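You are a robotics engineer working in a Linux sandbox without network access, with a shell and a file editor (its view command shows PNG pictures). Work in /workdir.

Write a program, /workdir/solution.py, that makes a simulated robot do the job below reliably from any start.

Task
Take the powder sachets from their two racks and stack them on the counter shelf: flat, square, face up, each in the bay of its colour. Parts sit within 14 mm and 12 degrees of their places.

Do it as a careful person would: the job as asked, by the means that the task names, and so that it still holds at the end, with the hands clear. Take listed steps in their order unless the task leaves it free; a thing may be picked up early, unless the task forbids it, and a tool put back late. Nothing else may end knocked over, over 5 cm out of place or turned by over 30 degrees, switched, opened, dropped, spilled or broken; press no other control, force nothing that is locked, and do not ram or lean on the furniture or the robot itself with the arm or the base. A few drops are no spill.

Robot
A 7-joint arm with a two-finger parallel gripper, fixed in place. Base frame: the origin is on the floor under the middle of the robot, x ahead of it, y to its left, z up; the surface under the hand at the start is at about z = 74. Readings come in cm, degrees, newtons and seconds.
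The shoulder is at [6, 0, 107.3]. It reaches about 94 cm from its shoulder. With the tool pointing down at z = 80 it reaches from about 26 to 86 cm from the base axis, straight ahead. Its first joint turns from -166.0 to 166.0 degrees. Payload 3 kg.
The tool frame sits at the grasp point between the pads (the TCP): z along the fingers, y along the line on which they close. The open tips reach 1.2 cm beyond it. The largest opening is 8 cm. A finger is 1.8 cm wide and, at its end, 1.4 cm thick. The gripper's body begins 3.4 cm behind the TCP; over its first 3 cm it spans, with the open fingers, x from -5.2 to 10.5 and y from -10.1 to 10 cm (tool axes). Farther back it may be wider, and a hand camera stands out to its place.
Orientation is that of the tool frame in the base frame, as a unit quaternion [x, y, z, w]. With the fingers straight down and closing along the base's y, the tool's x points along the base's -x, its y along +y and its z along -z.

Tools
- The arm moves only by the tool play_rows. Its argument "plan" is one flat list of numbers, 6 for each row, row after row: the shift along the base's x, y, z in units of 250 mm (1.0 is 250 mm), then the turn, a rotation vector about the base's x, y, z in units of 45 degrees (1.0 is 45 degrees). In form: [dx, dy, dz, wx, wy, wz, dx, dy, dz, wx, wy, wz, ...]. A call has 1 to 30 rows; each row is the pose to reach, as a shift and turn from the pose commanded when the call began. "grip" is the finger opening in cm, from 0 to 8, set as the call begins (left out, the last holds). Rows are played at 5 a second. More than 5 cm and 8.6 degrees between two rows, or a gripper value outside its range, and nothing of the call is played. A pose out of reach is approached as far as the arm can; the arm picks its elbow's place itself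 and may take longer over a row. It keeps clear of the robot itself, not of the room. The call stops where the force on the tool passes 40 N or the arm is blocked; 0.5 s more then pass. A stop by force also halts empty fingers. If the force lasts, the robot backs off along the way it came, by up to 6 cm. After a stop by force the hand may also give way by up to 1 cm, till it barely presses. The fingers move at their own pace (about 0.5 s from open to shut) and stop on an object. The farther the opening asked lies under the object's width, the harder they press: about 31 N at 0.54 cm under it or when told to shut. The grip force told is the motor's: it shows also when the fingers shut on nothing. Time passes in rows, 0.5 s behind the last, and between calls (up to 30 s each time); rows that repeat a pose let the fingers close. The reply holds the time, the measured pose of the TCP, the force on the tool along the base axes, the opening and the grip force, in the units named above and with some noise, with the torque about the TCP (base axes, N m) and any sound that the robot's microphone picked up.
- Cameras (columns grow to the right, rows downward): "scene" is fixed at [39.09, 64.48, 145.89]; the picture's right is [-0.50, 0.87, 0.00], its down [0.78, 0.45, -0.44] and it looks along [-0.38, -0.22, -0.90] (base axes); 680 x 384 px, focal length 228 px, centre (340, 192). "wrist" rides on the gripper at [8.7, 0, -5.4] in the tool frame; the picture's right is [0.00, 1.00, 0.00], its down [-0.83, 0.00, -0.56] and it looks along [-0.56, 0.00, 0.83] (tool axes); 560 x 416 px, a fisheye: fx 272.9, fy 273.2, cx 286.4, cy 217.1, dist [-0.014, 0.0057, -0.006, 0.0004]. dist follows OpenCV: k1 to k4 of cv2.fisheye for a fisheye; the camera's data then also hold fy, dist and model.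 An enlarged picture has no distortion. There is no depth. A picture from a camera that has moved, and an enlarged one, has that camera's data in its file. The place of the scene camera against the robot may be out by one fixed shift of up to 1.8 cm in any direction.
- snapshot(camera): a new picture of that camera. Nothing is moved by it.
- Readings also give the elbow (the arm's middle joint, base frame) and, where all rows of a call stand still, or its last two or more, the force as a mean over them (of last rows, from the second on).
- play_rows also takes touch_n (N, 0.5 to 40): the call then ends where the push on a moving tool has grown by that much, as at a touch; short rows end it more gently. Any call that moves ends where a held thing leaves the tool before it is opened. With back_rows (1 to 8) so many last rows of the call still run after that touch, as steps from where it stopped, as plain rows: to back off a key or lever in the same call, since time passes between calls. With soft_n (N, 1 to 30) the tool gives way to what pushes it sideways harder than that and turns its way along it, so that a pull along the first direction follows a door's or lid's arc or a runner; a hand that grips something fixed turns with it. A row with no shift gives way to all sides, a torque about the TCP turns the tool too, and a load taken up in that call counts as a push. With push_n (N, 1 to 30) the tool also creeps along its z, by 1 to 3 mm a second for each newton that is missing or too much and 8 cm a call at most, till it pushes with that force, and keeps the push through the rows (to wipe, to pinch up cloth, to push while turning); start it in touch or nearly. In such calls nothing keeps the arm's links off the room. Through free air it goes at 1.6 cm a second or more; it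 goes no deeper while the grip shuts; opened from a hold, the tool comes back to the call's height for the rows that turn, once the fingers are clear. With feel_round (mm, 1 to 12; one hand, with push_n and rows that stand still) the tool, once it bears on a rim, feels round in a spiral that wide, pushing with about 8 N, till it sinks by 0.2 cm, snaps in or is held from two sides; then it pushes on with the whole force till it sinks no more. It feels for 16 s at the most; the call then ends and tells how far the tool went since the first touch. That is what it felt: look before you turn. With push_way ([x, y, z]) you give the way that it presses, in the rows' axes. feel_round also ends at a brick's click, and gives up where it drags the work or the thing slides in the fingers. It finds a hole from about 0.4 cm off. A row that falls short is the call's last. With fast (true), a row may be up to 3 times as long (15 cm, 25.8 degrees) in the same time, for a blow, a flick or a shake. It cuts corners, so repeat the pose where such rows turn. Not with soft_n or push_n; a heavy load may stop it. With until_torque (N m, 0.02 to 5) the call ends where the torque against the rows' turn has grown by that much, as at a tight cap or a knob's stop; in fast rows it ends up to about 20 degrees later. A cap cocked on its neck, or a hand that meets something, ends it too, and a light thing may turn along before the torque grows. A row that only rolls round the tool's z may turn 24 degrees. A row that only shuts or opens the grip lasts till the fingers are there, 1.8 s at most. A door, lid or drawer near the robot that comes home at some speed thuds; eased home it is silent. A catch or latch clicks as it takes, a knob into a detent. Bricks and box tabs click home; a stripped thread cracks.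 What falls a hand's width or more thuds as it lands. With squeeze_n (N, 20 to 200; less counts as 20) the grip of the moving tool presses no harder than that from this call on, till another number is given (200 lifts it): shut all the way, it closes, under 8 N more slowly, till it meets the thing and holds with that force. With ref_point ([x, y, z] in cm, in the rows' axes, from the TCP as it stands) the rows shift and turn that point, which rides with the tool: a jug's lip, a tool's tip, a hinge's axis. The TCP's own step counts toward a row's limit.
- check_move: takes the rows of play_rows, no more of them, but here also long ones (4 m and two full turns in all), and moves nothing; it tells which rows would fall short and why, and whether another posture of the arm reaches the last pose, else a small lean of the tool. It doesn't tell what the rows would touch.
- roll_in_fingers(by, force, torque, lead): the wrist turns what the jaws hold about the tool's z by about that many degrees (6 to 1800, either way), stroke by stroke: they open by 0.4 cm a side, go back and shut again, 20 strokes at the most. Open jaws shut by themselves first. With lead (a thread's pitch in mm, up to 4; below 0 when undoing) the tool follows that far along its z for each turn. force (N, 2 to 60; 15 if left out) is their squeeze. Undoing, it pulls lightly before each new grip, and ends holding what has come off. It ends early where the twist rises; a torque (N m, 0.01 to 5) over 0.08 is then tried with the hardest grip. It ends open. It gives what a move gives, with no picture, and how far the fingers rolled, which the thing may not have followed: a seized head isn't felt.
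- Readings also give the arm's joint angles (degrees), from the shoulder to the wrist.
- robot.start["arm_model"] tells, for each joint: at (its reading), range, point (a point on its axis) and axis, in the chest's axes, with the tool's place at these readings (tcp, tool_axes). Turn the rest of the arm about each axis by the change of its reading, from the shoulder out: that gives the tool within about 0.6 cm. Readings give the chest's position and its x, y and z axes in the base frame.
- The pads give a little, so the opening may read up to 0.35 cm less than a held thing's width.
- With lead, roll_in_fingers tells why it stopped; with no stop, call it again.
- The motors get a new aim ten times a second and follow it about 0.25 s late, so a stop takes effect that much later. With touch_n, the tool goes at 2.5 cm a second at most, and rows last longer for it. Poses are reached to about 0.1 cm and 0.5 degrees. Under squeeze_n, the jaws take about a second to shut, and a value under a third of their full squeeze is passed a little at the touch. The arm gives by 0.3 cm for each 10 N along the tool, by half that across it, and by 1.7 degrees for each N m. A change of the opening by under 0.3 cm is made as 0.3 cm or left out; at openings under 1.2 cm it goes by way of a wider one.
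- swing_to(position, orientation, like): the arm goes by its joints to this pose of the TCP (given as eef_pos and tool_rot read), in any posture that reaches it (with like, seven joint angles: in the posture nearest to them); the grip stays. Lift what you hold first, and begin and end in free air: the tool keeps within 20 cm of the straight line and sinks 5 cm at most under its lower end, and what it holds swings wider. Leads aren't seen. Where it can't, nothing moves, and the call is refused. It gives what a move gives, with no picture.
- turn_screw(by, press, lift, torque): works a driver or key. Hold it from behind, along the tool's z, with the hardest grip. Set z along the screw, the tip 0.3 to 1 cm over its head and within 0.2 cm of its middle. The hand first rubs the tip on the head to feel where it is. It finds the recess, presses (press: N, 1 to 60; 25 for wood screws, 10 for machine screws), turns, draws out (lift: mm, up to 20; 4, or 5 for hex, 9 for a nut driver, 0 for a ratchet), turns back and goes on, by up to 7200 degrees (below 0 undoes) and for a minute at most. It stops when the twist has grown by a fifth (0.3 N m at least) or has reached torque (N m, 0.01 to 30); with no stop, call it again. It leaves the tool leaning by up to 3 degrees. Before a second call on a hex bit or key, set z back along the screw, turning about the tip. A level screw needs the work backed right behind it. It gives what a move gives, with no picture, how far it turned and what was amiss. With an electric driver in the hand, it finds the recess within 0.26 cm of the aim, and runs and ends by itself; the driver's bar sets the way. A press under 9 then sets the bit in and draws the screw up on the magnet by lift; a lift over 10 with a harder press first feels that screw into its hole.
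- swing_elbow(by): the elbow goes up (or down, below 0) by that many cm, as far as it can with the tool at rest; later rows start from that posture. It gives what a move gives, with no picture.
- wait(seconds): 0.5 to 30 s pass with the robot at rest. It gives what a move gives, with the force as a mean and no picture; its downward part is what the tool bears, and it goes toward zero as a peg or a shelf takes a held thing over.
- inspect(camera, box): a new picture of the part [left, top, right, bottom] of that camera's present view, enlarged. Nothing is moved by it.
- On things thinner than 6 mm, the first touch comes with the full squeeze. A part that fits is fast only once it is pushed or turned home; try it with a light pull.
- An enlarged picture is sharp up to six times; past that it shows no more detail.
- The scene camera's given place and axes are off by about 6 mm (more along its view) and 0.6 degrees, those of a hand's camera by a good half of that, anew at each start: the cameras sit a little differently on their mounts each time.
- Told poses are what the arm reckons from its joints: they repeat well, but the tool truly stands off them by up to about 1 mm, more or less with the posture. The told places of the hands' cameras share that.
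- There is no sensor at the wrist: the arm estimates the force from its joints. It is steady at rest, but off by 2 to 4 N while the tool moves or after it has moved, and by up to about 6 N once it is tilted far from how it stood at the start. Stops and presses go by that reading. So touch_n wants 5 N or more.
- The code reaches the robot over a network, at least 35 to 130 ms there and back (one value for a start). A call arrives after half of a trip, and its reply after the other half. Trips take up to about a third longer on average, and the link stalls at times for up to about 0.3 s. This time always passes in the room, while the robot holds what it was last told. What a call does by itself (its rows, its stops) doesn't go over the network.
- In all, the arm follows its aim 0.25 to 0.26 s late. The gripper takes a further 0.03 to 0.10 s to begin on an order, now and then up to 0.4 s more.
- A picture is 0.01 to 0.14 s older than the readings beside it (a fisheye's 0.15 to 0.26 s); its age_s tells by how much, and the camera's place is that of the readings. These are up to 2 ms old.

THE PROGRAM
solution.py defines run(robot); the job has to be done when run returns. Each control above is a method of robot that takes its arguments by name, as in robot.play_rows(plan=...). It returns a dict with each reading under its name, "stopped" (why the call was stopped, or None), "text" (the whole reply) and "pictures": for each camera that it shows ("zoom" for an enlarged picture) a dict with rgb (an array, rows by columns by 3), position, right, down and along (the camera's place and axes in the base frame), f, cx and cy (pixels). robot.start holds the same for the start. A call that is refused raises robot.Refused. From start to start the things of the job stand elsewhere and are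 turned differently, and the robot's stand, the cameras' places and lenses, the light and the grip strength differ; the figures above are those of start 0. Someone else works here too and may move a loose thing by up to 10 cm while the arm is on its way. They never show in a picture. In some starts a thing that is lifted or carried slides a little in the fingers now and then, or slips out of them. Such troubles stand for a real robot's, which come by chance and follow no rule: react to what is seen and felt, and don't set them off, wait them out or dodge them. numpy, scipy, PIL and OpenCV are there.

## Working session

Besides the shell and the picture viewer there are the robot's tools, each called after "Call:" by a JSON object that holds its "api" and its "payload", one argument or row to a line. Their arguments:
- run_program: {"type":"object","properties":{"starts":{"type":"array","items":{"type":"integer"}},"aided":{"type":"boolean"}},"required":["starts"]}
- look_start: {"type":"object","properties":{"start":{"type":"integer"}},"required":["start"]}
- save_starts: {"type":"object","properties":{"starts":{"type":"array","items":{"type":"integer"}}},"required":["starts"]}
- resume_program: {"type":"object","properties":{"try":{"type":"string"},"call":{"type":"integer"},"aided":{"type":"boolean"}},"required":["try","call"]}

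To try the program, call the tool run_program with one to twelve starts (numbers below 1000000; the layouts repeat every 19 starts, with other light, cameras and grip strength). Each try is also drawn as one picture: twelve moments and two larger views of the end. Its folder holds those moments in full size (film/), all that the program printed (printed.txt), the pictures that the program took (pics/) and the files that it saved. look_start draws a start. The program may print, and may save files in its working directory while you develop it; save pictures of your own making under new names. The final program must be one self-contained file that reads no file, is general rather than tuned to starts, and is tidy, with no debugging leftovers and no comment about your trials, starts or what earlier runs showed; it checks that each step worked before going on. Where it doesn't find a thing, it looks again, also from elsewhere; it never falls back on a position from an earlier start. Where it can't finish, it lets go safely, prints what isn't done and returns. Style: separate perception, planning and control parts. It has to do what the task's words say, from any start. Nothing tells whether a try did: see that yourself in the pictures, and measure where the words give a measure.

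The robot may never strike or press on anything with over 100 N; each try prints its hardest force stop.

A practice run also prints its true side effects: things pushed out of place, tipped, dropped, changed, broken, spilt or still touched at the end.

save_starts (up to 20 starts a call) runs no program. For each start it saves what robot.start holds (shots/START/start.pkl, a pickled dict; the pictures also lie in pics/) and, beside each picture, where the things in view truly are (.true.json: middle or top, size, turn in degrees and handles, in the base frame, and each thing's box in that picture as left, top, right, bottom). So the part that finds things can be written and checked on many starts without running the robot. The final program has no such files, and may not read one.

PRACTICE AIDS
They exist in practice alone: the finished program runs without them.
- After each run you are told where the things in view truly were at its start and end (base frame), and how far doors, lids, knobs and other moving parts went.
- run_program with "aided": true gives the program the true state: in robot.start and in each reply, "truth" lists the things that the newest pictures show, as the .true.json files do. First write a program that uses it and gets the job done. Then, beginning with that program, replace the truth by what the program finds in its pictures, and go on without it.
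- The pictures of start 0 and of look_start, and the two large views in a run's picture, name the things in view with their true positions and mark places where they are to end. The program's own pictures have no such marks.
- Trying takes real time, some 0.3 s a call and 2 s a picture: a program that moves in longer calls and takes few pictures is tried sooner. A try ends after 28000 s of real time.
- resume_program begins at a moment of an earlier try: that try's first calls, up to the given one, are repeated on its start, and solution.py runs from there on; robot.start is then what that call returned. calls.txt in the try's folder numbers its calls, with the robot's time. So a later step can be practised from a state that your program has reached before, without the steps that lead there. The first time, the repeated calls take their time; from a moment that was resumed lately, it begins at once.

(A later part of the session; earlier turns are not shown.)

```bash
cd /workdir && cat src/40_plan* src/50_control*
```

```text
# =============================================================================
# Planning
# =============================================================================

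REACH = 78.5                    # from the shoulder's axis, with the fingers down and the elbow still bent
NEAREST = 31.0                  # that the raised wrist comes to that axis
HOVER, SWING, PARK = 96.0, 99.5, 108.0          # heights of the tool: on straight ways, on swings, at the end
CARRY, ENTRY = 86.7, 88.4                       # of a carried sachet's lower edge: on its way, over its bay
LANE = 2.5                      # in the shelf's frame: where sachets are carried along it
SNUG_OPENING, PICK_OPENING, DRAG_OPENING, LAY_OPENING, WIDE_OPENING = 1.7, 2.3, 3.5, 4.2, 8.0
LEAN = 16.0                     # of a sachet as it is stood in its bay, to keep the fingers off the near divider
LOWEST = 83.6                   # of the leaning tool, to keep the palm off the far divider
FOOT, HEEL = 1.15, 0.85         # from the divider to the middle of its lower edge: as stood, and once let go
SHORT_FOOT = 4.3                # from the back wall, so that a short edge is stood clear of the stack's bevel
SKEW = 35.0                     # at which a short edge enters its bay, to have room on both sides
HEAVES = (0, 7, 12, 18)                         # by which a finger may steepen a leaning stray
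RISES = (0, 15, 30, 45, 55, 62)                 # out of a stray's plane, at which the fingers may come to it


def heading(degrees):
    return turn(UP, degrees)[:, 0]


def downward(point, yaw, tilt=0.0):
    """The tool at a point with its fingers down; its camera is on the side opposite to `yaw`."""
    return Frame(np.array(point, float), turn(UP, yaw) @ turn((0, 1, 0), tilt) @ np.diag([-1.0, 1.0, -1.0]))


def at_height(tool, height):
    return tool.shifted(UP * (height - tool.origin[2]))


def upright(tool):
    """The tool turned the shortest way till its fingers point down."""
    axis = np.cross(tool.axes[:, 2], -UP)
    return Frame(tool.origin, turn(axis / (np.linalg.norm(axis) + 1e-9), angle_of(-tool.axes[2, 2])) @ tool.axes)


class Kinematics:
    """The arm's model, to choose postures with the elbow up."""

    def __init__(self, start):
        model = start["arm_model"]
        self.rest = np.array(model["at"], float)
        self.low, self.high = np.array(model["range"], float).T + [[6.0], [-6.0]]
        self.points = np.array(model["point"], float) + start["chest position"]
        self.axes = np.array(model["axis"], float)
        self.axes /= np.linalg.norm(self.axes, axis=1, keepdims=True)
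        self.tool = Frame(np.array(model["tcp"], float) + start["chest position"], np.array(model["tool_axes"]).T)
        self.shoulder = self.points[1] * (1, 1, 0)

    def forward(self, joints):
        """The tool's frame and the Jacobian (lengths in units of 30 cm) at these joint angles."""
        turns = Rotation.from_rotvec(self.axes * np.radians(joints - self.rest)[:, None]).as_matrix()
        link, points, axes = Frame(np.zeros(3), np.eye(3)), [], []
        for point, axis, rotation in zip(self.points, self.axes, turns):
            points.append(link.to_base(point))
            axes.append(link.axes @ axis)
            link = Frame(link.to_base(point - rotation @ point), link.axes @ rotation)
        tool = Frame(link.to_base(self.tool.origin), link.axes @ self.tool.axes)
        return tool, np.vstack([np.cross(axes, tool.origin - points).T / 30, np.transpose(axes)])

    def posture(self, goal):
        """Joint angles that put the tool at the goal, or None."""
        away = goal.origin - self.shoulder
        bearing = np.degrees(np.arctan2(away[1], away[0]))
        yaw = np.degrees(np.arctan2(-goal.axes[0, 1], goal.axes[1, 1]))
        middle = (self.low[6] + self.high[6]) / 2
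        natural = np.array([bearing, 20, 0, 110, 0, 50, middle + wrap(bearing - yaw - middle)])
        joints = np.clip(natural, self.low, self.high)
        for step in range(50):
            tool, jacobian = self.forward(joints)
            error = np.append((goal.origin - tool.origin) / 30, Rotation.from_matrix(goal.axes @ tool.axes.T).as_rotvec())
            free = np.ones(7, bool)
            for _ in range(2):
                part = jacobian * free
                inverse = part.T @ np.linalg.inv(part @ part.T + 1e-3 * np.eye(6))
                change = np.degrees(inverse @ error)
                if step < 20:
                    change += 0.3 * (np.eye(7) - inverse @ part) @ ((natural - joints) * free)
                free &= ~((joints <= self.low) & (change < 0) | (joints >= self.high) & (change > 0))
            joints = np.clip(joints + change * min(1, 20 / (np.abs(change).max() + 1e-9)), self.low, self.high)
        return joints if np.linalg.norm(error) < 0.005 else None

    def within_reach(self, tool):
        """The raised tool's frame, moved in toward the shoulder or out from it as far as needed."""
        away, wrist = (tool.to_base([(0, 0, 0), (0, 0, -WRIST)]) - self.shoulder) * (1, 1, 0)
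        shift = min(0, REACH - np.linalg.norm(away)) + max(0, NEAREST - np.linalg.norm(wrist))
        return tool.shifted(shift * away / np.linalg.norm(away))

    def overreach(self, rack, slot):
        """How far the rack has to slide along its row toward the robot for the slot to be in reach."""
        along, across, _ = Frame.on_table(rack.pose).to_local(self.shoulder)
        return rack.slot_x(slot) - along - np.sqrt(max(REACH ** 2 - across ** 2, 0))


def shelf_views(shelf):
    """Places from which to see the shelf: from its front first, then from its other sides."""
    frame, yaw = Frame.on_table(shelf.pose), shelf.pose[2]
    return [downward(frame.to_base((-3, 0, 104)), yaw, 8), downward(frame.to_base((0, 4, 102)), yaw - 90),
            downward(frame.to_base((0, -4, 102)), yaw + 90), downward(frame.to_base((0, 0, 97)), yaw + 180)]


def rack_views(shelf, side):
    """Places from which to see what stands beside the shelf."""
    frame, yaw = Frame.on_table(shelf.pose), shelf.pose[2]
    return [downward(frame.to_base((x, side * y, z)), yaw + 90 * side)
            for x, y, z in ((0, 28, 101), (-6, 24, 104), (4, 32, 104))]


def over_slot(rack, slot, height):
    """The tool over a slot, ready to pinch, with its camera on the side of the shelf."""
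    return downward(Frame.on_table(rack.pose).to_base((rack.slot_x(slot), 0, height)), rack.pose[2] + 90 * rack.side)


def over_bay(shelf, bay, height, yaw=0.0):
    return downward(Frame.on_table(shelf.pose).to_base((0, shelf.bay_y(bay), height)), shelf.pose[2] + yaw)


def views_round(spot, yaw):
    """Places from which to see a spot on or near the shelf from four sides."""
    return [at_height(downward(spot - 8 * heading(side), side), 103) for side in yaw + np.array([-90, 0, 90, 180])]


class Laying:
    """Places of the tool that stand a sachet by a wall of its bay and let it sink over, face up.

    Held by a long edge it stands by the right divider, or by the left one if the stack leaves a gap on the right;
    held by a short edge, by the back wall.  `bay` has its y the way it sinks.
    """

    def __init__(self, shelf, bay, hold):
        if hold.span == WIDTH:
            yaw = 180 if shelf.tops[bay][1] > 0.2 else 0
            self.wall, self.foot, self.skew = BAY_WIDE, FOOT + hold.doubt / 2, 0
        else:
            yaw, self.wall, self.foot, self.skew = 90, BAY_DEEP, SHORT_FOOT, SKEW
        above = over_bay(shelf, bay, 0, yaw + (180 if hold.face > 0 else 0))
        self.hold, self.upright, self.level = hold, above.axes, shelf.level(bay)
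        self.bay = Frame(above.to_base((-hold.offset, 0, 0)), turn(UP, shelf.pose[2] + yaw))

    def standing(self, lift=0.0):
        """The tool with the leaning sachet's lower edge `lift` above the stack; the higher, the wider of the wall."""
        sin, cos, reach = np.sin(np.radians(LEAN)), np.cos(np.radians(LEAN)), self.hold.span - self.hold.depth
        y = self.foot - self.wall + reach * sin + np.clip(0.2 * (lift - 0.5), 0, 0.6)
        z = max(self.level + THICK / 2 * sin + reach * cos + lift, LOWEST)
        return Frame(self.bay.to_base((0, y, z)), turn(self.bay.axes[:, 0], -LEAN) @ turn(UP, np.interp(lift, (0, 3.5), (0, self.skew))) @ self.upright)

    def entry(self):
        return at_height(self.standing(WIDTH), ENTRY + self.hold.span - self.hold.depth)

    def propping(self, slope, opening):
        """The upright tool as one finger bears the sachet's top edge, as low as the palm may go."""
        span = self.hold.span - THICK
        pad = HEEL - self.wall + span * np.cos(np.radians(slope)) + THICK / 2
        tip = max(self.level + span * np.sin(np.radians(slope)), BACK_TOP + 0.4 - PALM - TIP)
        return Frame(self.bay.to_base((0, pad - opening / 2, tip + TIP)), self.upright)

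    def released(self):
        """The tool once its finger has left the sachet."""
        return self.propping(30, LAY_OPENING).shifted(0.5 * (self.bay.axes[:, 1] + UP))


def plan_carry(shelf, tool, entry):
    """The way to a bay, low over the rack and the row of bays: into the lane, then turning, then along it."""
    frame, turned = Frame.on_table(shelf.pose), upright(entry).axes
    (_, first, _), (_, last, height) = frame.to_local([tool.origin, entry.origin])
    inside = np.clip(first, -BAY_PITCH, BAY_PITCH)
    legs = ((first + np.clip(inside - first, -3, 3), tool.axes), (inside, turned), (last, turned))
    return [Frame(frame.to_base((LANE, y, height + CARRY - ENTRY)), axes) for y, axes in legs] + [entry]


def needs_nudge(pose):
    """Whether a sachet at this pose in its bay is askew, or too far toward the front, where no wall holds it."""
    return pose[0] < -0.75 or abs(wrap(2 * pose[2]) / 2) > 7


def plan_nudge(shelf, bay, pose):
    """The tool before the front edge of a bay's top sachet, and where it has pushed that edge home."""
    tip = max(shelf.level(bay) - LAYER + 0.3, LIP_TOP + 0.3)
    home = Frame.on_table(shelf.pose).to_base((-LENGTH / 2 - FINGER_HALF, shelf.bay_y(bay), tip + TIP))
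    return [downward(home - way * heading(shelf.pose[2]), shelf.pose[2]) for way in (2.5 - min(pose[0], 0), 0.0)]


def in_shelf(shelf, stray):
    """A stray's place in the shelf's frame, its turn from lying square (-90 to 90) and its slope."""
    along = Frame.on_table(shelf.pose).axes.T @ stray.axes[:, 0]
    return (Frame.on_table(shelf.pose).to_local(stray.origin), wrap(2 * np.degrees(np.arctan2(along[1], along[0]))) / 2,
            angle_of(abs(stray.axes[2, 2])))


def on_its_stack(shelf, bay, stray):
    """Whether a stray lies face up on the bay's stack, a nudge at most from its place."""
    (x, y, z), yaw, slope = in_shelf(shelf, stray)
    placed = abs(x) < 2.8 and abs(y - shelf.bay_y(bay)) < 2.5 and abs(z - shelf.level(bay)) < 2.3
    return placed and abs(yaw) < 14 and slope < 12 and stray.axes[2, 2] > 0


def in_slot(rack, stray, colour):
    """The empty slot into which a stray has dropped and how it stands there, or None."""
    frame = Frame.on_table(rack.pose)
    (x, y, z), facing = frame.to_local(stray.origin), frame.axes[:, 0] @ stray.axes[:, 2]
    slot = int(np.clip(np.rint(x / PITCH + (SLOTS - 1) / 2), 0, SLOTS - 1))
    sunk = abs(x - rack.slot_x(slot)) < 1.2 and abs(y) < 4.5 and z < RACK_TOP + 1.0 and abs(stray.axes[2, 0]) < 0.2
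    return (slot, Sachet(colour, int(np.sign(facing)), y)) if sunk and abs(facing) > 0.95 and not rack.slots[slot] else None


def finger_points(opening):
    """Points all over the room that the fingers take as they shut from this opening, in the tool frame."""
    points = grid(FINGER_HALF * np.arange(-1, 1.1, 0.5), np.linspace(-1, 1, 27), np.arange(-PALM, TIP + 0.1, 0.46))
    x, share, z = points.reshape(-1, 3).T
    return np.c_[x, share * (opening / 2 + FINGER_THICK + 0.9 * (z < -0.7)), z]


def body_points():
    """Points all over the palm, the camera and the wrist, in the tool frame."""
    parts = [grid(np.linspace(-3.2, 3.2, 15), np.linspace(-10.1, 10.1, 43), (-PALM, -5, -7, -10)),
             grid(np.linspace(-5.2, 11.3, 35), np.linspace(-1.8, 1.8, 9), (-5.7, -8, -10.7)),
             grid(np.linspace(-6, 6, 9), np.linspace(-6, 6, 9), (-12, -18, -24, -30))]
    return np.vstack([part.reshape(-1, 3) for part in parts])


def backed_off(tool, distance=5.0):
    return tool.shifted(-distance * tool.axes[:, 2])


def way_in(place, kinematics):
    """How the fingers come to a place among the things: from above, and the last part along themselves."""
    return kinematics.within_reach(at_height(backed_off(place), SWING)), backed_off(place)


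def passable(places, points, relief, kinematics):
    """Whether the hand has room, and the arm postures, on the way in to the places and through them."""
    above, before = way_in(places[0], kinematics)
    places = [*(above.toward(before, share) for share in (0, 0.4, 0.7, 0.85)),
              *(before.toward(places[0], share) for share in (0, 0.5, 0.75)), *places]
    if any(relief.clearance(place.to_base(points)).min() < 0.2 for place in reversed(places)):
        return False
    postures = np.array(list(takewhile(lambda posture: posture is not None, map(kinematics.posture, places))))
    return len(postures) == len(places) and np.abs(np.diff(postures, axis=0)).max() < 150


@dataclass
class Pinch:
    """A way to take up a stray by an edge; if the fingers shut on it at a slant, it turns into line as it is lifted."""
    hold: Hold
    place: Frame
    opening: float
    cost: float


def pinches(stray):
    """Ways to take a stray by one of its edges, whether there is room for them or not.

    The top edge of a leaning one may be met with a fingertip only: as the fingers shut, they heave it up between them.
    """
    normal = stray.axes[:, 2] * np.sign(stray.axes[2, 2])
    for (axis, span, edge), sign, heave, rise in product(((0, LENGTH, WIDTH), (1, WIDTH, LENGTH)), BOTH, HEAVES, RISES):
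        out = sign * stray.axes[:, axis]
        along = np.cross(out, normal)
        inward, upper = -turn(along, heave + rise) @ out, turn(along, heave + rise) @ normal
        if inward[2] > -0.6 or upper[2] < -0.1 or heave and out[2] < 0.45:
            continue
        heaved = span * (turn(along, heave) @ out - out)
        for depth, slack, side, offset in product((PINCH, 1.2, 0.3), (4.0, 2.5), BOTH, np.linspace(-1, 1, 9) * (edge / 2 - 1.2)):
            slant = (depth + TIP) * np.tan(np.radians(rise))
            opening = slant + slack + 2 * heaved @ upper
            if opening > WIDE_OPENING + 1 or depth + TIP + heaved @ inward < (1.6 if rise > 40 else 0.5):
                continue
            axes = np.c_[side * np.cross(upper, inward), side * upper, inward]
            place = stray.origin + span / 2 * out + heaved - offset * axes[:, 0] + depth * inward + slant / 2 * upper
            hold = Hold(np.sign(stray.axes[:, 2] @ normal) * side, span, depth, offset, doubt=1.0)
            cost = (rise + 4 * heave) / 20 + abs(offset) / 2 + 2 / (depth + 0.2) + 4 * (1 + inward[2]) + 5 / slack + span / 6
            yield Pinch(hold, Frame(place, axes), min(opening, WIDE_OPENING), cost)


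def plan_pinch(stray, relief, kinematics, tried=()):
    """The surest way to take up a stray by an edge that stands free, apart from the places tried; or None."""
    body = body_points()
    for pinch in sorted(pinches(stray), key=lambda pinch: pinch.cost):
        fresh = all(np.linalg.norm(pinch.place.origin - place.origin) > 1.0 for place in tried)
        if fresh and passable([pinch.place], np.vstack([finger_points(pinch.opening), body]), relief, kinematics):
            return pinch
    return None


def borne(stray, relief):
    """Whether a stray rests on something all round its middle."""
    points = stray.to_base(sachet_print()[0])
    props = np.float32(points[relief.clearance(points) < THICK / 2 + 0.6, :2])
    return len(props) > 2 and cv2.pointPolygonTest(cv2.convexHull(props), tuple(stray.origin[:2]), True) > 1.2


def overhangs(stray, relief):
    """Whether there is room for a finger under a part of a stray's rim."""
    points = sachet_print()[0]
    rim = points[(np.abs(points[:, :2]) > (LENGTH / 2 - 2, WIDTH / 2 - 2)).any(1)]
    return (relief.clearance(stray.to_base(rim)) > 3.3).sum() >= 16


def drags(stray, relief):
    """Frames to which a stray can be slid over what bears it, so that it overhangs; the nearest first."""
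    points = sachet_print()[0]
    least = np.minimum(relief.clearance(stray.to_base(points)).min(), 0) - 0.3
    moves = product(np.arange(1.5, 21.0, 1.5), np.arange(0, 360, 22.5), (0, -12, 12, -25, 25, -45, 45))
    for distance, bearing, twist in sorted(moves, key=lambda move: move[0] + abs(move[2]) / 8):
        way = turn(UP, bearing) @ stray.axes[:, 0] * (1, 1, 0)
        goal = Frame(stray.origin + distance * way / np.linalg.norm(way), turn(UP, twist) @ stray.axes)
        if abs(twist) < 5 * distance and overhangs(goal, relief) and borne(goal, relief):
            passed = [stray.toward(goal, share) for share in np.linspace(0, 1, int(distance) + 2)]
            if all(relief.clearance(frame.to_base(points)).min() > least for frame in passed):
                yield goal


def plan_drag(stray, relief, kinematics):
    """Places of the tool that drag a flat stray by its top to where it can be pinched; or None."""
    hand = np.vstack([finger_points(DRAG_OPENING), body_points()])
    inward = np.diag([1.0, -1.0, -1.0]) if stray.axes[2, 2] > 0 else np.eye(3)
    presses = [Frame(np.array([x, 0, 0]) - (THICK / 2 + TIP) * inward[:, 2], turn(UP, facing) @ inward)
               for x in (0, -1.8, 1.8) for facing in (90, -90, 0, 180)]
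    for goal in islice(drags(stray, relief), 60 if abs(stray.axes[2, 2]) > 0.9 else 0):
        passed = [stray.toward(goal, share) for share in (0, 0.5, 1)]
        paths = ([Frame(frame.to_base(press.origin), frame.axes @ press.axes) for frame in passed] for press in presses)
        path = next((path for path in paths if passable(path, hand, relief, kinematics)), None)
        if path and plan_pinch(goal, relief, kinematics):
            return path
    return None
# =============================================================================
# Control
# =============================================================================

class Setback(Exception):
    """A step did not work."""


class Lost(Exception):
    """A fallen sachet could not be brought onto its stack."""


class Arm:
    """Moves of the tool to frames in the base, and pictures of its camera."""

    def __init__(self, robot):
        self.robot, self.state = robot, robot.start
        self.kinematics = Kinematics(robot.start)
        self.mount = np.zeros(6)
        self.settled = False    # whether a picture, which is a little old, would show the tool where it is

    @property
    def tool(self):
        return Frame(np.array(self.state["eef_pos"], float), Rotation.from_quat(self.state["tool_rot"]).as_matrix())

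    @property
    def gap(self):
        return self.state["finger_gap"]

    def holds(self):
        return 0.15 < self.gap < 1.25 * THICK and self.state["grip_force"] > 8

    def swing(self, goal):
        """Rise into free air and go to the goal; False if there is no way or the move was stopped."""
        posture = self.kinematics.posture(goal)
        if posture is None or not self.rise(HOVER - 1):
            return False
        try:
            self.state = self.robot.swing_to(position=goal.origin.tolist(), like=posture.tolist(),
                                             orientation=Rotation.from_matrix(goal.axes).as_quat().tolist())
        except self.robot.Refused:
            return False
        self.settled = False
        return not self.state["stopped"]

    def move(self, *goals, step=3.0, spin=None, rest=0, **options):
        """Go straight through the goals at `step` cm and `spin` degrees a row, then rest; False if it fell short."""
        path, spin = [self.tool], spin or min(8.0, 4 * step)
        for goal in goals:
            last = path[-1]
            count = int(max(np.linalg.norm(goal.origin - last.origin) / step, np.linalg.norm(last.turn_to(goal)) / spin)) + 1
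            path += [last.toward(goal, (k + 1) / count) for k in range(count)]
        path += [path[-1]] * rest
        for first in range(0, len(path) - 1, 30):
            begin = path[first]
            rows = [np.append((frame.origin - begin.origin) / 25, begin.turn_to(frame) / 45)
                    for frame in path[first + 1:first + 31]]
            try:
                self.state = self.robot.play_rows(plan=np.concatenate(rows).tolist(), **options)
            except self.robot.Refused:
                return False
            self.settled = rest > 0 and not self.state["stopped"]
            if self.state["stopped"]:
                return False
        return np.linalg.norm(self.tool.origin - path[-1].origin) < 0.5

    def carry(self, first, turned, *onward):
        """Go through these places; from the first to the second, turn the way that the wrist's range allows."""
        posture = self.kinematics.posture(turned)
        if posture is None:
            return False
        midway = self.kinematics.forward((posture + self.state["joint angles"]) / 2)[0]
        halfway = first.toward(turned, 0.5)
        if halfway.axes[:, 0] @ midway.axes[:, 0] < 0:
            halfway = Frame(halfway.origin, turn(UP, 180) @ halfway.axes)
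        return self.move(first, halfway, turned, *onward, step=5.0, spin=20.0, rest=1, fast=True)

    def rise(self, height, step=3.0):
        low = self.tool.origin[2] < height - 0.3
        return not low or self.move(self.kinematics.within_reach(at_height(self.tool, height)), step=step)

    def grip(self, opening, **options):
        self.move(rest=4, grip=opening, **options)

    def look(self):
        if not self.settled:
            self.move(rest=1)
        picture = self.robot.snapshot(camera="wrist")["pictures"]["wrist"]
        return View(picture, self.tool, hand_solids(self.gap), self.mount)

    def views_from(self, places):
        """A view from each of the places that the arm gets to, or from as near as it reaches."""
        for place in places:
            if self.swing(self.kinematics.within_reach(place)):
                yield self.look()
```

```bash
cd /workdir && cat src/60_job*
```

```text
# =============================================================================
# The job
# =============================================================================

ATTEMPTS = 6        # at each step
RESCUES = 12        # looks for a fallen sachet
ROUNDS = 2          # through all the sachets


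class Survey:
    """Takes the camera round, and keeps the poses and contents of the shelf and the racks."""

    def __init__(self, arm):
        self.arm, self.shelf, self.racks = arm, None, []

    def others(self, thing):
        return [other for other in (self.shelf, *self.racks) if other is not thing]

    def find_shelf(self):
        """Find the shelf, read its labels and calibrate the camera on it."""
        shoulder = self.arm.kinematics.shoulder
        for height in (108, 115):
            for bearing in (25, 0, 50, -25, -50):
                for view in self.arm.views_from([downward(shoulder + 38 * heading(bearing) + height * UP, bearing)]):
                    ahead = Shelf(np.append((shoulder + 55 * heading(bearing))[:2], bearing))
                    support, pose = search(view, ahead, (), 35.0, 60.0)
                    if support > 0.25 and self.examine(Shelf(pose)):
                        return
        raise Setback("the shelf was not found")

    def examine(self, shelf):
        views = list(self.arm.views_from(shelf_views(shelf)))
        if len(views) < 3:
            return False
        shelf.pose = search(views[0], shelf, (), 12.0, 20.0)[1]
        mount, support = calibrate(views, shelf)
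        shelf.colours = read_bays(views[0], shelf)
        if support < SURE or not shelf.colours:
            return False
        self.shelf, self.arm.mount = shelf, mount
        return True

    def find_rack(self, side):
        """Find the rack on one side of the shelf, and read it."""
        beside = np.append(Frame.on_table(self.shelf.pose).to_base((2, side * 33, 0))[:2], self.shelf.pose[2])
        rack = Rack(beside, side)
        for radius in (14.0, 24.0):
            for view in self.arm.views_from(rack_views(self.shelf, side)):
                support, pose = search(view, rack, self.others(rack), radius, 35.0)
                if support > SURE:
                    rack.pose = pose
                    self.racks.append(rack)
                    return self.read_rack(rack, [read_slots(view, rack)])
        raise Setback(f"{rack} was not found")

    def row_views(self, rack, slots):
        """Views of the rack from over these slots, or from over the last place of its row that is in reach."""
        for slot in slots:
            slot -= max(self.arm.kinematics.overreach(rack, slot), 0) / PITCH
            for view in self.arm.views_from([over_slot(rack, slot, HOVER)]):
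                if self.update(view, rack):
                    yield view

    def read_rack(self, rack, readings):
        """Add readings from along the rack's row until each unread slot's colour and facing are plain."""
        for view in self.row_views(rack, (0.5, 5.5, 2.5, 7, 4, 1.5)):
            readings.append(read_slots(view, rack))
            if len(readings) > 2:
                rack.slots = [new if old is UNREAD else old for old, new in zip(rack.slots, judge_slots(readings))]
            if UNREAD not in rack.slots:
                return

    def recount(self, rack):
        """Look into the slots again, for sachets that are gone from theirs or have dropped into another."""
        for view in self.row_views(rack, (7, 4, 1)):
            under = Frame.on_table(rack.pose).to_local(view.tool.origin)[0]
            for slot, sachet in enumerate(rack.slots):
                if abs(rack.slot_x(slot) - under) < 1.15 * PITCH:
                    rack.slots[slot] = (sachet or UNREAD) if slot_filled(view, rack, slot) else None
        if UNREAD in rack.slots:
            self.read_rack(rack, [])

    def update(self, view, thing):
        pose = track(view, thing, self.others(thing))
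        if pose is not None:
            thing.pose = pose
        return pose is not None

    def confirm(self, thing):
        """A view that shows the thing still standing where it stood: from here, or else from elsewhere."""
        before = thing.pose
        lookouts = shelf_views(thing)[:3] if thing is self.shelf else rack_views(self.shelf, thing.side)
        view = next((view for view in chain([self.arm.look()], self.arm.views_from(lookouts)) if self.update(view, thing)), None)
        if view is None or apart(before, thing.pose):
            raise Setback(f"{thing} was not {'where expected' if view else 'to be seen'}")
        return view

    def approach(self, thing, place):
        if not self.arm.swing(place):
            raise Setback(f"the hand did not get to {thing}")
        view = self.confirm(thing)
        if np.linalg.norm(view.tool.origin - place.origin) > 1.0:
            raise Setback(f"{thing} was not plain to see from close by")
        return view

    def things(self):
        return [self.shelf, *self.racks, *Beyond.all_round(self.shelf, self.racks)]

    def relief_round(self, spot):
        relief = Relief.from_above(spot, self.things())
        relief.drop_off(self.shelf.pose)
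        return relief

    def find_stray(self, colour, spot):
        """The score and frame of a sachet of that colour that may lie about near the spot; closes in on it."""
        maps, solid = [], [replace(self.shelf, margin=-1.1), *self.racks]
        for closer in range(3):
            views = self.arm.views_from(views_round(spot, self.shelf.pose[2] + 45 * (closer % 2)))
            maps += [HueMap(view, self.things(), colour) for view in views]
            if len(maps) < 2:
                return 0.0, None
            score, stray = fit_stray(maps, Relief.from_above(spot, solid))
            if score < FAINT or np.hypot(*(stray.origin - spot)[:2]) < 7 and (closer or score > PLAIN):
                break
            spot = stray.origin
        return score, stray

    def seek(self, bay, spot):
        """The frame of the sachet that is missing from a bay: near the spot, or else anywhere round the shelf."""
        best, found = WEAK, None
        for spot in (spot, *Frame.on_table(self.shelf.pose).to_base([(2, 27, 0), (2, -27, 0), (-6, 0, 0)])):
            score, stray = self.find_stray(self.shelf.colours[bay], spot)
            if score > best and not on_its_stack(self.shelf, bay, stray):
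                best, found = score, stray
            if best > LIKELY:
                break
        if found is None:
            raise Lost("it fell and was not found again")
        return found

    def stack_grown(self, bay):
        """Whether one more sachet than counted lies on a stack; notes how the top one lies."""
        places = [over_bay(self.shelf, bay, SWING + 2, yaw) for yaw in (0, 180)]
        views = [view for view in self.arm.views_from(places) if self.update(view, self.shelf)]
        if len(views) < 2:
            return False
        score, pose = match_band(views, self.shelf, bay, self.shelf.level(bay) - LAYER)
        if score > 0.45:
            self.shelf.tops[bay] = pose
        return stack_grown(views, self.shelf, bay)


class Job:
    """Moves the sachets one by one, and notes what it could not do."""

    def __init__(self, robot):
        self.arm = Arm(robot)
        self.survey = Survey(self.arm)
        self.setbacks = {}      # the last one of each task that is still open
        self.closed = set()     # bays on which nothing more may be laid

    @property
    def shelf(self):
        return self.survey.shelf

    def attempt(self, step, recover, *arguments):
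        """Repeat a step until it works, recovering after each setback."""
        for left in reversed(range(ATTEMPTS)):
            try:
                return step(*arguments)
            except Setback:
                recover()
                if not left:
                    raise

    def let_go(self):
        """Open the fingers, if they are shut, and take them straight up."""
        if self.arm.gap < PICK_OPENING - 0.3:
            self.arm.grip(PICK_OPENING)
        self.arm.rise(HOVER, step=1.5)

    def lift_clear(self):
        """Take the held sachet back up to where it can be carried."""
        self.arm.rise(HOVER, step=1.5)

    # ---- at the racks

    def pinch(self, rack, slot):
        """Shut the fingers on the top edge of the sachet in a slot."""
        arm = self.arm
        view = self.survey.approach(rack, over_slot(rack, slot, HOVER))
        if not slot_filled(view, rack, slot):
            raise Setback("its slot is empty")
        arm.move(over_slot(rack, slot, SACHET_TOP + 6), grip=PICK_OPENING)
        if not arm.move(over_slot(rack, slot, SACHET_TOP - 0.8), step=0.5, touch_n=8):
            raise Setback("the fingers met something on their way down")
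        # Their thick roots pass between the neighbours only once the fingers are nearly shut.
        arm.move(arm.tool, arm.tool, over_slot(rack, slot, SACHET_TOP - PINCH), step=0.25, touch_n=8, grip=SNUG_OPENING)
        arm.grip(0)
        if not arm.holds() or not pinched_right(arm.look(), rack.slots[slot].colour):
            raise Setback("the fingers missed it")

    def slide(self, rack, distance):
        """Draw the rack in along its row by the pinched sachet, or push it back."""
        before, row = self.arm.tool, heading(rack.pose[2])
        slid = self.arm.move(before.shifted(-distance * row), step=0.5, touch_n=15)
        drawn = (before.origin - self.arm.tool.origin) @ row
        rack.pose, rack.drawn = rack.pose - drawn * row, rack.drawn + drawn
        if not slid:
            raise Setback(f"{rack} did not slide")

    def take(self, rack, slot):
        """Lift a sachet out; gives the hold on it, or None if it slipped and did not fall back into its slot.

        A rack is drawn in while some of its sachets are out of reach, and pushed back once none are.
        """
        arm, filled = self.arm, rack.known()
        if arm.kinematics.overreach(rack, slot) > 0.5:
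            self.pinch(rack, filled[0])
            self.slide(rack, arm.kinematics.overreach(rack, filled[-1]))
            self.let_go()
        self.pinch(rack, slot)
        room = -arm.kinematics.overreach(rack, filled[-1])
        if rack.drawn > 0.5 and (room > rack.drawn or len(filled) == 1):
            self.slide(rack, -min(rack.drawn, room))
        lifted = arm.rise(CARRY + WIDTH - PINCH, step=1.5) and arm.holds()
        if not lifted:
            self.let_go()
            if slot_filled(self.survey.approach(rack, over_slot(rack, slot, HOVER)), rack, slot):
                raise Setback("it slipped back into its slot")
        sachet, rack.slots[slot] = rack.slots[slot], None
        row, across, _ = turn(UP, rack.pose[2]).T @ arm.tool.axes
        return Hold(np.sign(sachet.facing * row[1]), offset=sachet.shift * across[0]) if lifted else None

    def return_rack(self, rack):
        """Push back a rack that is still drawn in."""
        known = rack.known()
        if not known:
            raise Setback("it holds no sachet to push it by")
        self.pinch(rack, known[0])
        self.slide(rack, -min(rack.drawn, -self.arm.kinematics.overreach(rack, known[0])))
        self.let_go()

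    # ---- at the shelf

    def stand(self, bay, hold):
        """Set the held sachet on its lower edge on the stack; gives the plan to go on with, or None if it fell."""
        arm, shelf = self.arm, self.shelf
        entry = Laying(shelf, bay, hold).entry()
        if arm.carry(*plan_carry(shelf, arm.tool, entry)):
            self.survey.confirm(shelf)
        if not arm.holds():
            return None
        laying = Laying(shelf, bay, hold)
        if np.linalg.norm(arm.tool.origin - entry.origin) > 1.0:
            raise Setback("the hand did not get to the shelf")
        if arm.move(laying.standing(3.5), step=2.0):
            arm.move(laying.standing(0.5 - hold.doubt), step=0.25, touch_n=6)
        elif arm.holds():
            raise Setback("it met something on its way down")
        return laying if arm.holds() else None

    def tip_over(self, laying):
        """Let the standing sachet sink over, with a finger under it as far as the hand can follow."""
        arm = self.arm
        arm.grip(PICK_OPENING)
        arm.move(laying.propping(57, PICK_OPENING), step=0.6)
        arm.move(*(laying.propping(slope, LAY_OPENING) for slope in (48, 40, 30)), laying.released(),
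                 step=0.5, grip=LAY_OPENING)

    def see_top(self, bay):
        """The pose in its bay of the top sachet; looks from here first, then from elsewhere."""
        places = [over_bay(self.shelf, bay, SWING + 2, yaw) for yaw in (0, 180)] + shelf_views(self.shelf)[1:3]
        for view in chain([self.arm.look()], self.arm.views_from(places)):
            pose = read_top(view, self.shelf, bay) if self.survey.update(view, self.shelf) else None
            if pose is not None:
                self.shelf.tops[bay] = pose
                return pose
        return None

    def square_up(self, bay):
        """Push the top sachet home from the front while it is out of its place; False unless it lies flat and face up."""
        arm = self.arm
        for left in reversed(range(3)):
            arm.rise(SWING)
            pose = self.see_top(bay)
            if pose is None or not needs_nudge(pose):
                return pose is not None
            before, home = plan_nudge(self.shelf, bay, pose)
            if left and arm.swing(at_height(before, HOVER)) and arm.move(before, step=0.5, touch_n=8):
                arm.move(home, step=0.3, touch_n=10)
                arm.move(before, step=1.0)
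        raise Setback("the top sachet lies askew or too far forward")

    def count_in(self, bay):
        """Count one more sachet in a bay and square it up; False, and not counted, unless it lies flat and face up."""
        self.shelf.counts[bay] += 1
        lies = self.square_up(bay)
        self.shelf.counts[bay] -= not lies
        return lies

    def check_stack(self, bay):
        if not self.arm.swing(over_bay(self.shelf, bay, SWING)) or not self.square_up(bay):
            raise Setback("its top sachet is not seen to lie flat and face up")

    def check_stacks(self):
        for bay, colour in enumerate(self.shelf.colours):
            if self.shelf.counts[bay]:
                self.perform(f"the {colour} stack", self.check_stack, bay)

    def in_order(self, bay):
        if not self.arm.swing(over_bay(self.shelf, bay, SWING + 2)):
            return False
        return self.see_top(bay) is not None if self.shelf.counts[bay] else floor_bare(self.arm.look(), self.shelf, bay)

    # ---- after a fall

    def reach_down(self, place, opening):
        """Bring the fingers to a place among the things; False if they touched something on the last part."""
        above, before = way_in(place, self.arm.kinematics)
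        if not self.arm.swing(above) or not self.arm.move(before, step=0.5, touch_n=10, grip=opening):
            raise Setback("the hand did not get to it")
        return self.arm.move(place, step=0.3, touch_n=6)

    def lift_stray(self, hold):
        """Shut the fingers on a stray's edge, gently till it has turned into line; lift it, and turn the hand upright."""
        arm = self.arm
        arm.grip(0, squeeze_n=20)
        high = ENTRY + hold.span - hold.depth + abs(hold.offset) / 2
        lifted = arm.rise(high, step=0.6) or arm.rise(high, step=0.6)
        arm.grip(0, squeeze_n=200)
        if not lifted or not arm.holds():
            raise Setback("it did not come up")
        arm.move(upright(arm.tool), spin=6.0)
        return replace(hold, depth=min(hold.depth, np.interp(arm.gap, (0.3, 1.1, 1.15), (-1.2, 0.3, PINCH))))

    def pinch_up(self, pinch):
        if not self.reach_down(pinch.place, pinch.opening):
            self.arm.move(backed_off(self.arm.tool), step=1.0)
            raise Setback("the fingers met something on their way to it")
        return self.lift_stray(pinch.hold)

    def drag(self, path):
        """Press the fingertips lightly on a flat stray, and take it along."""
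        arm, first = self.arm, path[0]
        near = self.reach_down(backed_off(first, 1.0), DRAG_OPENING)
        touched = not near or not arm.move(backed_off(first, -0.9), step=0.1, touch_n=5)
        error = arm.tool.origin - first.origin
        if not touched or np.linalg.norm(error) > 1.5:
            raise Setback("the fingertips did not come down on it")
        arm.move(*(place.shifted(error) for place in path[1:]), step=0.3, spin=1.5, push_n=5)

    def take_up(self, stray, colour, tried):
        """Take up a stray as its place allows; gives the hold on it, or None if it was only dragged to a better place."""
        kinematics, relief = self.arm.kinematics, self.survey.relief_round(stray.origin)
        for rack in self.survey.racks:
            if found := in_slot(rack, stray, colour):
                slot, rack.slots[slot] = found
                return self.attempt(self.take, self.let_go, rack, slot)
        if pinch := plan_pinch(stray, relief, kinematics, tried):
            tried.append(pinch.place)
            return self.pinch_up(pinch)
        if path := plan_drag(stray, relief, kinematics):
            return self.drag(path)
        raise Lost("it fell and lies where the fingers can't get at it")

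    def make_good(self, bay):
        """Bring a fallen sachet onto its stack; after each step toward that, look at what it has done."""
        tried = []
        for left in reversed(range(RESCUES)):
            self.let_go()
            spot = self.arm.tool.origin
            if self.survey.stack_grown(bay) and self.count_in(bay):
                return
            if not left:
                raise Lost("it fell and could not be taken up again")
            with suppress(Setback):
                if hold := self.take_up(self.survey.seek(bay, spot), self.shelf.colours[bay], tried):
                    self.lay(bay, hold)

    # ---- the whole

    def lay(self, bay, hold):
        """Lay the held sachet on its stack; False if it fell, or had to be set down where the hand was."""
        try:
            laying = self.attempt(self.stand, self.lift_clear, bay, hold)
        except Setback:
            self.arm.move(at_height(self.arm.tool, RACK_TOP), step=0.5, touch_n=8)
            return False
        if laying:
            self.tip_over(laying)
        return laying is not None

    def transfer(self, rack, slot, bay):
        hold = self.attempt(self.take, self.let_go, rack, slot)
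        if not (hold and self.lay(bay, hold) and self.count_in(bay)):
            try:
                self.make_good(bay)
            except Lost:
                self.closed.update(other for other in range(BAYS) if not self.in_order(other))
                raise
            self.check_stacks()

    def perform(self, task, step, *arguments):
        """Do a step; if it fails, let go, note that and leave the way free for the next."""
        self.setbacks.pop(task, None)
        try:
            step(*arguments)
        except (Setback, Lost) as setback:
            self.setbacks[task] = setback
            self.let_go()

    def empty_racks(self):
        """Bring the sachets to their bays, the shortest ways first: one that falls on a stack is then easy to get at."""
        shelf = self.shelf
        ways = [(rack, slot, shelf.colours.index(rack.slots[slot].colour))
                for rack in self.survey.racks for slot in reversed(rack.known())]
        for rack, slot, bay in sorted(ways, key=lambda way: -way[0].side * shelf.bay_y(way[2])):
            if bay not in self.closed:
                self.perform(f"the {shelf.colours[bay]} sachet from slot {slot + 1} of {rack}", self.transfer, rack, slot, bay)

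    def work(self):
        survey = self.survey
        survey.find_shelf()
        for side in (1, -1):
            self.perform(f"the sachets on the {SIDES[side]}", survey.find_rack, side)
        for _ in range(ROUNDS):
            if any(rack.filled() for rack in survey.racks):
                self.empty_racks()
                for rack in survey.racks:
                    survey.recount(rack)
        for rack in survey.racks:
            if rack.drawn > 1.5:
                self.perform(f"pushing back {rack}", self.attempt, self.return_rack, self.let_go, rack)
        self.check_stacks()

    def report(self):
        racks, stacked = self.survey.racks, sum(self.shelf.counts) if self.shelf else 0
        missing = stacked < len(SIDES) * SLOTS
        lines = [f"{task}: {setback}" for task, setback in self.setbacks.items() if missing or not isinstance(setback, Lost)]
        lines += [f"{len(rack.filled())} sachets are left in {rack}" for rack in racks if rack.filled()]
        return "\n".join(f"Not done: {line}" for line in lines) or f"Done: {stacked} sachets are stacked."


def run(robot):
    job = Job(robot)
    job.perform("the job", job.work)
    job.arm.rise(PARK)
    print(job.report())
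```

```bash
cd /workdir && cat dev/w3.py; echo ------; cat dev/harness.py; echo ------; cat dev/x5.py; echo -----; cat dev/x6.py; echo; echo ----; cat dev/res.sh; cat dev/last.sh; nproc
```

```text
exec(open('/workdir/dev/sim.py').read())
from multiprocessing import Pool
def one(a):
    lay,c,bay=a; cs=[3,3,3]; cs[bay]=c; shelf,racks=scene(lay,cs); F=Frame.on_table(shelf.pose); st=Frame(F.to_base((0,shelf.bay_y(bay)-.7,shelf.level(bay)+.7)),F.axes)
    s=Survey(None); s.shelf,s.racks=shelf,racks; rel=s.relief_round(st.origin); t=time.time(); p=plan_drag(st,rel,KIN)
    if not p: return f'-({time.time()-t:.0f}s)'
    d=(p[-1].origin-p[0].origin)@F.axes; return f'{d[0]:.1f},{d[1]:.1f}'
if __name__=='__main__':
  with Pool(2) as pool:
    for lay in eval(sys.argv[1]): print(lay,Frame.on_table(scene(lay,(0,0,0))[0].pose).to_local((6,0,0)).round(0)[:2],*pool.map(one,[(lay,c,b) for c in eval(sys.argv[2]) for b in range(3)],1),sep=' | ',flush=True)
------


# ---- development harness ----
import pickle, time, traceback
np.set_printoptions(precision=2, suppress=True, linewidth=200)
def LOG(*a):
    with open('out.txt', 'a') as f: print(*[round(float(x), 3) if isinstance(x, (float, np.floating)) else x for x in a], file=f)
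class Spy:
    KNOWN = ('time','eef_pos','tool_rot','force','torque','finger_gap','grip_force','joint angles','elbow','chest position','chest axes',"joints allow a turn about the tool's z of", 'mean force')
    def __init__(s, r):
        s.r = r; s.start = r.start; s.Refused = r.Refused; s.n = 0; s.last = r.start; s.pics = []; s.seen = []; s.job = None
        s.truth(r.start)
    def truth(s, o):
        for t in o.get('truth', []):
            c = np.array(t['centre']); key = np.r_[c, t.get('tilt', 0) / 10]
            if s.n and s.last['grip_force'] > 8 and 'sachet' in t['name'] and c[2] > 88:
                LOG('      H', s.job.arm.tool.to_local(c), t.get('tilt'), round(t['foot_top_z'][1] - t['foot_top_z'][0], 1))
            elif all(np.abs(key - k).max() > 0.35 for k in s.seen):
                s.seen.append(key)
                if s.n > 12 and (abs(c[2] - 79.3) > .15 or 'sachet' not in t['name']): LOG('      T', t['name'][-12:], t['centre'], t['yaw'], t.get('tilt'), t.get('foot_top_z'))
    def __getattr__(s, name):
        def call(**kw):
            try: o = getattr(s.r, name)(**kw)
            except s.r.Refused as e:
                LOG('   !! REFUSED', name, e); raise
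            s.n += 1
            if 'eef_pos' in o:
                s.last = o
                ex = [l[:110] for l in o['text'].split('\n') if l.split(':')[0] not in s.KNOWN and l != o['stopped']]
                if len(kw.get('plan', [])) != 6 or ex or o['stopped']:
                    LOG(f'   #{s.n}', name[:5], o['time'], o['eef_pos'], 'F', o['force'], 'g', o['finger_gap'], o['grip_force'], 'q', [round(x) for x in o['joint angles']], (o['stopped'] or '')[:70], *ex)
            else:
                p = {k: dict(v, rgb=cv2.imencode('.png', np.asarray(v['rgb'], np.uint8))[1]) for k, v in o['pictures'].items()}
                j = s.job
                rec = dict(n=s.n, pictures=p, truth=o.get('truth'), state={k: s.last[k] for k in ('eef_pos', 'tool_rot', 'finger_gap', 'time')}, mount=j.arm.mount,
                           shelf=j.shelf and dict(vars(j.shelf)), racks=[dict(pose=r.pose, slots=[x and (x.colour, x.facing) for x in r.slots]) for r in j.survey.racks])
                with open('log.pkl', 'ab') as f: pickle.dump(rec, f)
                LOG(f'   #{s.n} pic')
                s.truth(o)
            return o
        return call
def spy_on(name, say, owner=None):
    f = getattr(owner, name) if owner else globals()[name]
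    def g(*a, **k):
        r = f(*a, **k); w = say(r, *a)
        if w: LOG(name, *w)
        return r
    setattr(owner, name, g) if owner else globals().__setitem__(name, g)
spy_on('best_fit', lambda r, v, t, *a: (t, r[0], r[1], r[1] - t.pose))
spy_on('calibrate', lambda r, v, t: (t.pose, *r, len(v)))
spy_on('match_band', lambda r, v, s, b, l: (b, s.counts[b], l, *r))
spy_on('judge_slots', lambda r, R: (''.join('-' if not x else '?' if x is UNREAD else x.colour[0].upper() if x.facing < 0 else x.colour[0] for x in r), len(R)))
#spy_on('posture', lambda r, k, g: ('!! NONE', g.origin) if r is None else (), Kinematics)
def sl(p): return Frame.on_table(JOB[0].shelf.pose).to_local(p).round(1)
JOB = []
spy_on('fit_stray', lambda r, m, _: (len(m), r[0], r[1].origin, *in_shelf(JOB[0].shelf, r[1]), 'up' if r[1].axes[2, 2] > 0 else 'down'))
spy_on('plan_pinch', lambda r, *a: (r.hold, r.opening, r.cost, 'z', r.place.axes[:, 2] @ Frame.on_table(JOB[0].shelf.pose).axes, sl(r.place.origin)) if r else ('none',))
spy_on('plan_drag', lambda r, *a: (sl(r[0].origin), sl(r[-1].origin)) if r else ('none',))
spy_on('in_slot', lambda r, *a: r)
spy_on('stack_grown', lambda r, *a: (r,))
def _init(s, m):
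    Exception.__init__(s, m); LOG('!! SETBACK', m)
Setback.__init__ = Lost.__init__ = _init
_Job, _run = Job, run
class Job(_Job):
    def __init__(s, robot):
        super().__init__(robot); robot.job = s; JOB.append(s)
    def transfer(s, rack, slot, bay):
        LOG('== transfer', rack, slot, bay, s.shelf.counts, 'drawn', rack.drawn); return super().transfer(rack, slot, bay)
    def tip_over(s, laying):
        LOG('stood', s.arm.tool.origin[2] - laying.standing().origin[2]); return super().tip_over(laying)
def run(robot):
    t = time.process_time(); spy = Spy(robot)
    _run(spy)
    LOG('cpu', time.process_time() - t)
------
# drops on the way, then the rescue
import random
class Arm(Arm):
    left = 1e9; armed = False; dropped = False
    def move(arm, *goals, **o):
        if not (o.get('fast') and arm.armed): return super().move(*goals, **o)
        arm.armed = False; path = [arm.tool]
        for goal in goals:
            last = path[-1]; n = int(max(np.linalg.norm(goal.origin - last.origin) / 5, np.linalg.norm(last.turn_to(goal)) / 20)) + 1
            path += [last.toward(goal, (k + 1) / n) for k in range(n)]
        if arm.left >= len(path) - 1:
            arm.left -= len(path) - 1; return super().move(*goals, **o)
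        k = int(arm.left); arm.left = arm.rnd.uniform(0, GAP); arm.dropped = True; o.update(step=5.5, spin=21)
        super().move(*path[1:k + 1], **o)
        at = sl(arm.tool.origin); yaw = np.degrees(np.arctan2(arm.tool.axes[1, 0], arm.tool.axes[0, 0])) - JOB[0].shelf.pose[2]
        super().move(*path[k + 1:], grip=1.7, **o); arm.grip(2.3)
        LOG('DROP', JOB[0].now, JOB[0].shelf.counts, f'{k}/{len(path) - 1}', at, 'yaw', round(wrap(2 * yaw) / 2), 'call', arm.robot.n)
        return False
GAP = 50
class Job(Job):
    drops = 0; bad = set()
    def transfer(s, rack, slot, bay):
        if s.drops >= 7 or bay in s.bad: return
        s.now = s.shelf.colours[bay]; s.arm.armed = True; s.arm.dropped = False
        try: super().transfer(rack, slot, bay)
        except (Setback, Lost) as e:
            s.bad.add(bay); LOG('RESULT FAIL', e); s.drops += 1; raise
        if s.arm.dropped: s.drops += 1; LOG('RESULT ok')
    def work(s):
        s.arm.rnd = random.Random(SEED + s.arm.state['eef_pos'][0] + s.arm.state['eef_pos'][1]); s.arm.left = s.arm.rnd.uniform(0, GAP)
        s.survey.find_shelf()
        for side in (1, -1): s.survey.find_rack(side)
        s.empty_racks()
        s.survey.racks = []
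SEED = 0
-----
# takes the top sachet off again and lays it back, with variants of the lift
import itertools
RND = np.random.default_rng(1)
def arc(p, stray, tool, deg, lean=0):
    n = stray.axes[:,2]*np.sign(stray.axes[2,2]); k = 0 if p.hold.span > 10 else 1; out = stray.axes[:,k]*np.sign(stray.axes[:,k]@(p.place.origin-stray.origin))
    ax = np.cross(out,n); piv = stray.origin-out*p.hold.span/2; edge = stray.origin+out*p.hold.span/2
    e = piv+turn(ax,deg)@(edge-piv); R = turn(ax,-lean)
    return Frame(e+R@(tool.origin-edge), R@tool.axes)
class Job(Job):
    variants = itertools.cycle(VARS) if 'VARS' in globals() else None
    def truths(s, cam='wrist'):
        o = s.arm.robot.r.snapshot(camera=cam); s.arm.robot.n += 1
        return [t for t in o.get('truth', []) if 'sachet' in t['name'] and 'rack' not in t['name']]
    def true_top(s, bay):
        s.arm.swing(over_bay(s.shelf, bay, 101.5)); F = Frame.on_table(s.shelf.pose)
        L = [t for t in s.truths() if abs(F.to_local(t['centre'])[1] - s.shelf.bay_y(bay)) < 3 and t['centre'][2] > s.shelf.level(bay) + .3 and min(t['tilt'], 180 - t['tilt']) < 3]
        if not L: return s.survey.seek(bay, s.arm.tool.origin)
        t = L[0]; return Frame(np.array(t['centre']) + RND.normal(0, .15, 3), turn(UP, t['yaw'] + 90) @ turn((1, 0, 0), t['tilt']))
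    def take_up(s, stray, colour, tried):
        s.stray = stray; return super().take_up(stray, colour, tried)
    def pinch_up(s, p):
        arm = s.arm; rise = np.degrees(np.arcsin(abs(p.place.axes[:,2]@s.stray.axes[:,2]))); kind, *v = s.var
        if not s.reach_down(p.place, p.opening):
            arm.move(backed_off(arm.tool), step=1.0); LOG('RES', s.var, 'met'); raise Setback('met')
        A = lambda *a, **k: arc(p, s.stray, p.place, *a, **k)
        if kind == 'A' or rise < 20: arm.grip(0, squeeze_n=20)
        else: arm.move(*[A(d, lean=v[1]*min(d,18)) for d in np.linspace(0, rise-18*v[1], 4)[1:]], step=v[0], grip=0, squeeze_n=20)
        hold = p.hold; high = ENTRY + hold.span - hold.depth + abs(hold.offset) / 2
        lifted = arm.rise(high, step=0.6) or arm.rise(high, step=0.6); arm.grip(0, squeeze_n=200)
        tag = (s.var, 'under', s.under, f'{rise:.0f}{"LS"[hold.span>10]}', 'd', hold.depth, 'o', round(hold.offset, 1), 'open', round(p.opening, 1))
        if not lifted or not arm.holds(): LOG('RES', *tag, 'MISS'); raise Setback('it did not come up')
        arm.move(upright(arm.tool), spin=6.0)
        t = max(s.truths(), key=lambda t: t['centre'][2]); l = arm.tool.to_local(t['centre'])
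        LOG('RES', *tag, 'got', round(hold.span/2 - l[2], 1), 'x', round(l[0] - hold.offset, 1), 'gap', arm.gap)
        return replace(hold, depth=min(hold.depth, np.interp(arm.gap, (0.3, 1.1, 1.15), (-1.2, 0.3, PINCH))))
    def cycle(s, bay):
        s.shelf.counts[bay] -= 1; s.var = next(VARIANTS); tried = []; s.under = s.shelf.counts[bay]
        for k in range(7):
            s.let_go()
            with suppress(Setback):
                if hold := s.take_up(s.true_top(bay), s.shelf.colours[bay], tried):
                    ok = s.lay(bay, hold) and s.count_in(bay); LOG('RES laid', ok, s.shelf.tops[bay])
                    if ok: return
        raise Lost('cycle failed')
    def transfer(s, rack, slot, bay):
        s.var = ('A',); s.under = -1; super().transfer(rack, slot, bay)
        if s.shelf.counts[bay] >= 3:
            try: s.cycle(bay)
            except Lost: s.closed.add(bay); raise
VARIANTS = itertools.cycle([('A',), ('C', 1.2, 0), ('C', .8, 1), ('C', 2.0, 0), ('C', 1.2, 1)])

----
#!/bin/sh
# rescue digest
for d in /workdir/runs/$1_start${2:-*}; do echo "== $d"; awk '/^DROP/{on=1} /^RESULT/{print; on=0} on' $d/out.txt | grep -E '^(DROP|RESULT|fit_stray|plan_|stack_grown|!!)|   !!|stopped' | grep -v 'plan_.* none' | sed -E 's/^fit_stray [0-9] ([-0-9.]+) \[[^]]*\]/  fit \1/; s/np.float64//g; s/(\.[0-9])[0-9]+/\1/g; s/Hold\(face=/(/; s/ +/ /g; s/ #([0-9]+) .* q \[.*\] (stopped.*)/ #\1 \2/' | cut -c1-${3:-130}; done
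#!/bin/sh
cd /workdir; d=$(ls -d runs/*_start* | tail -1); grep -E '^TT|stopped|!!|fit_stray|plan_|in_slot' $d/out.txt | grep -v 'plan_.* none' | sed -E "s, stopped in row.*, STOP,; s,achet ,,g; s/np.float64//g; s/(\.[0-9][0-9])[0-9]+/\1/g; s/Hold\(face=/(/; s/^fit_stray ([0-9]+) ([-0-9.]+) \[[^]]*\]/fit \1 \2/; s/ +/ /g" | cut -c1-${1:-170}; cat $d/printed.txt
2
```

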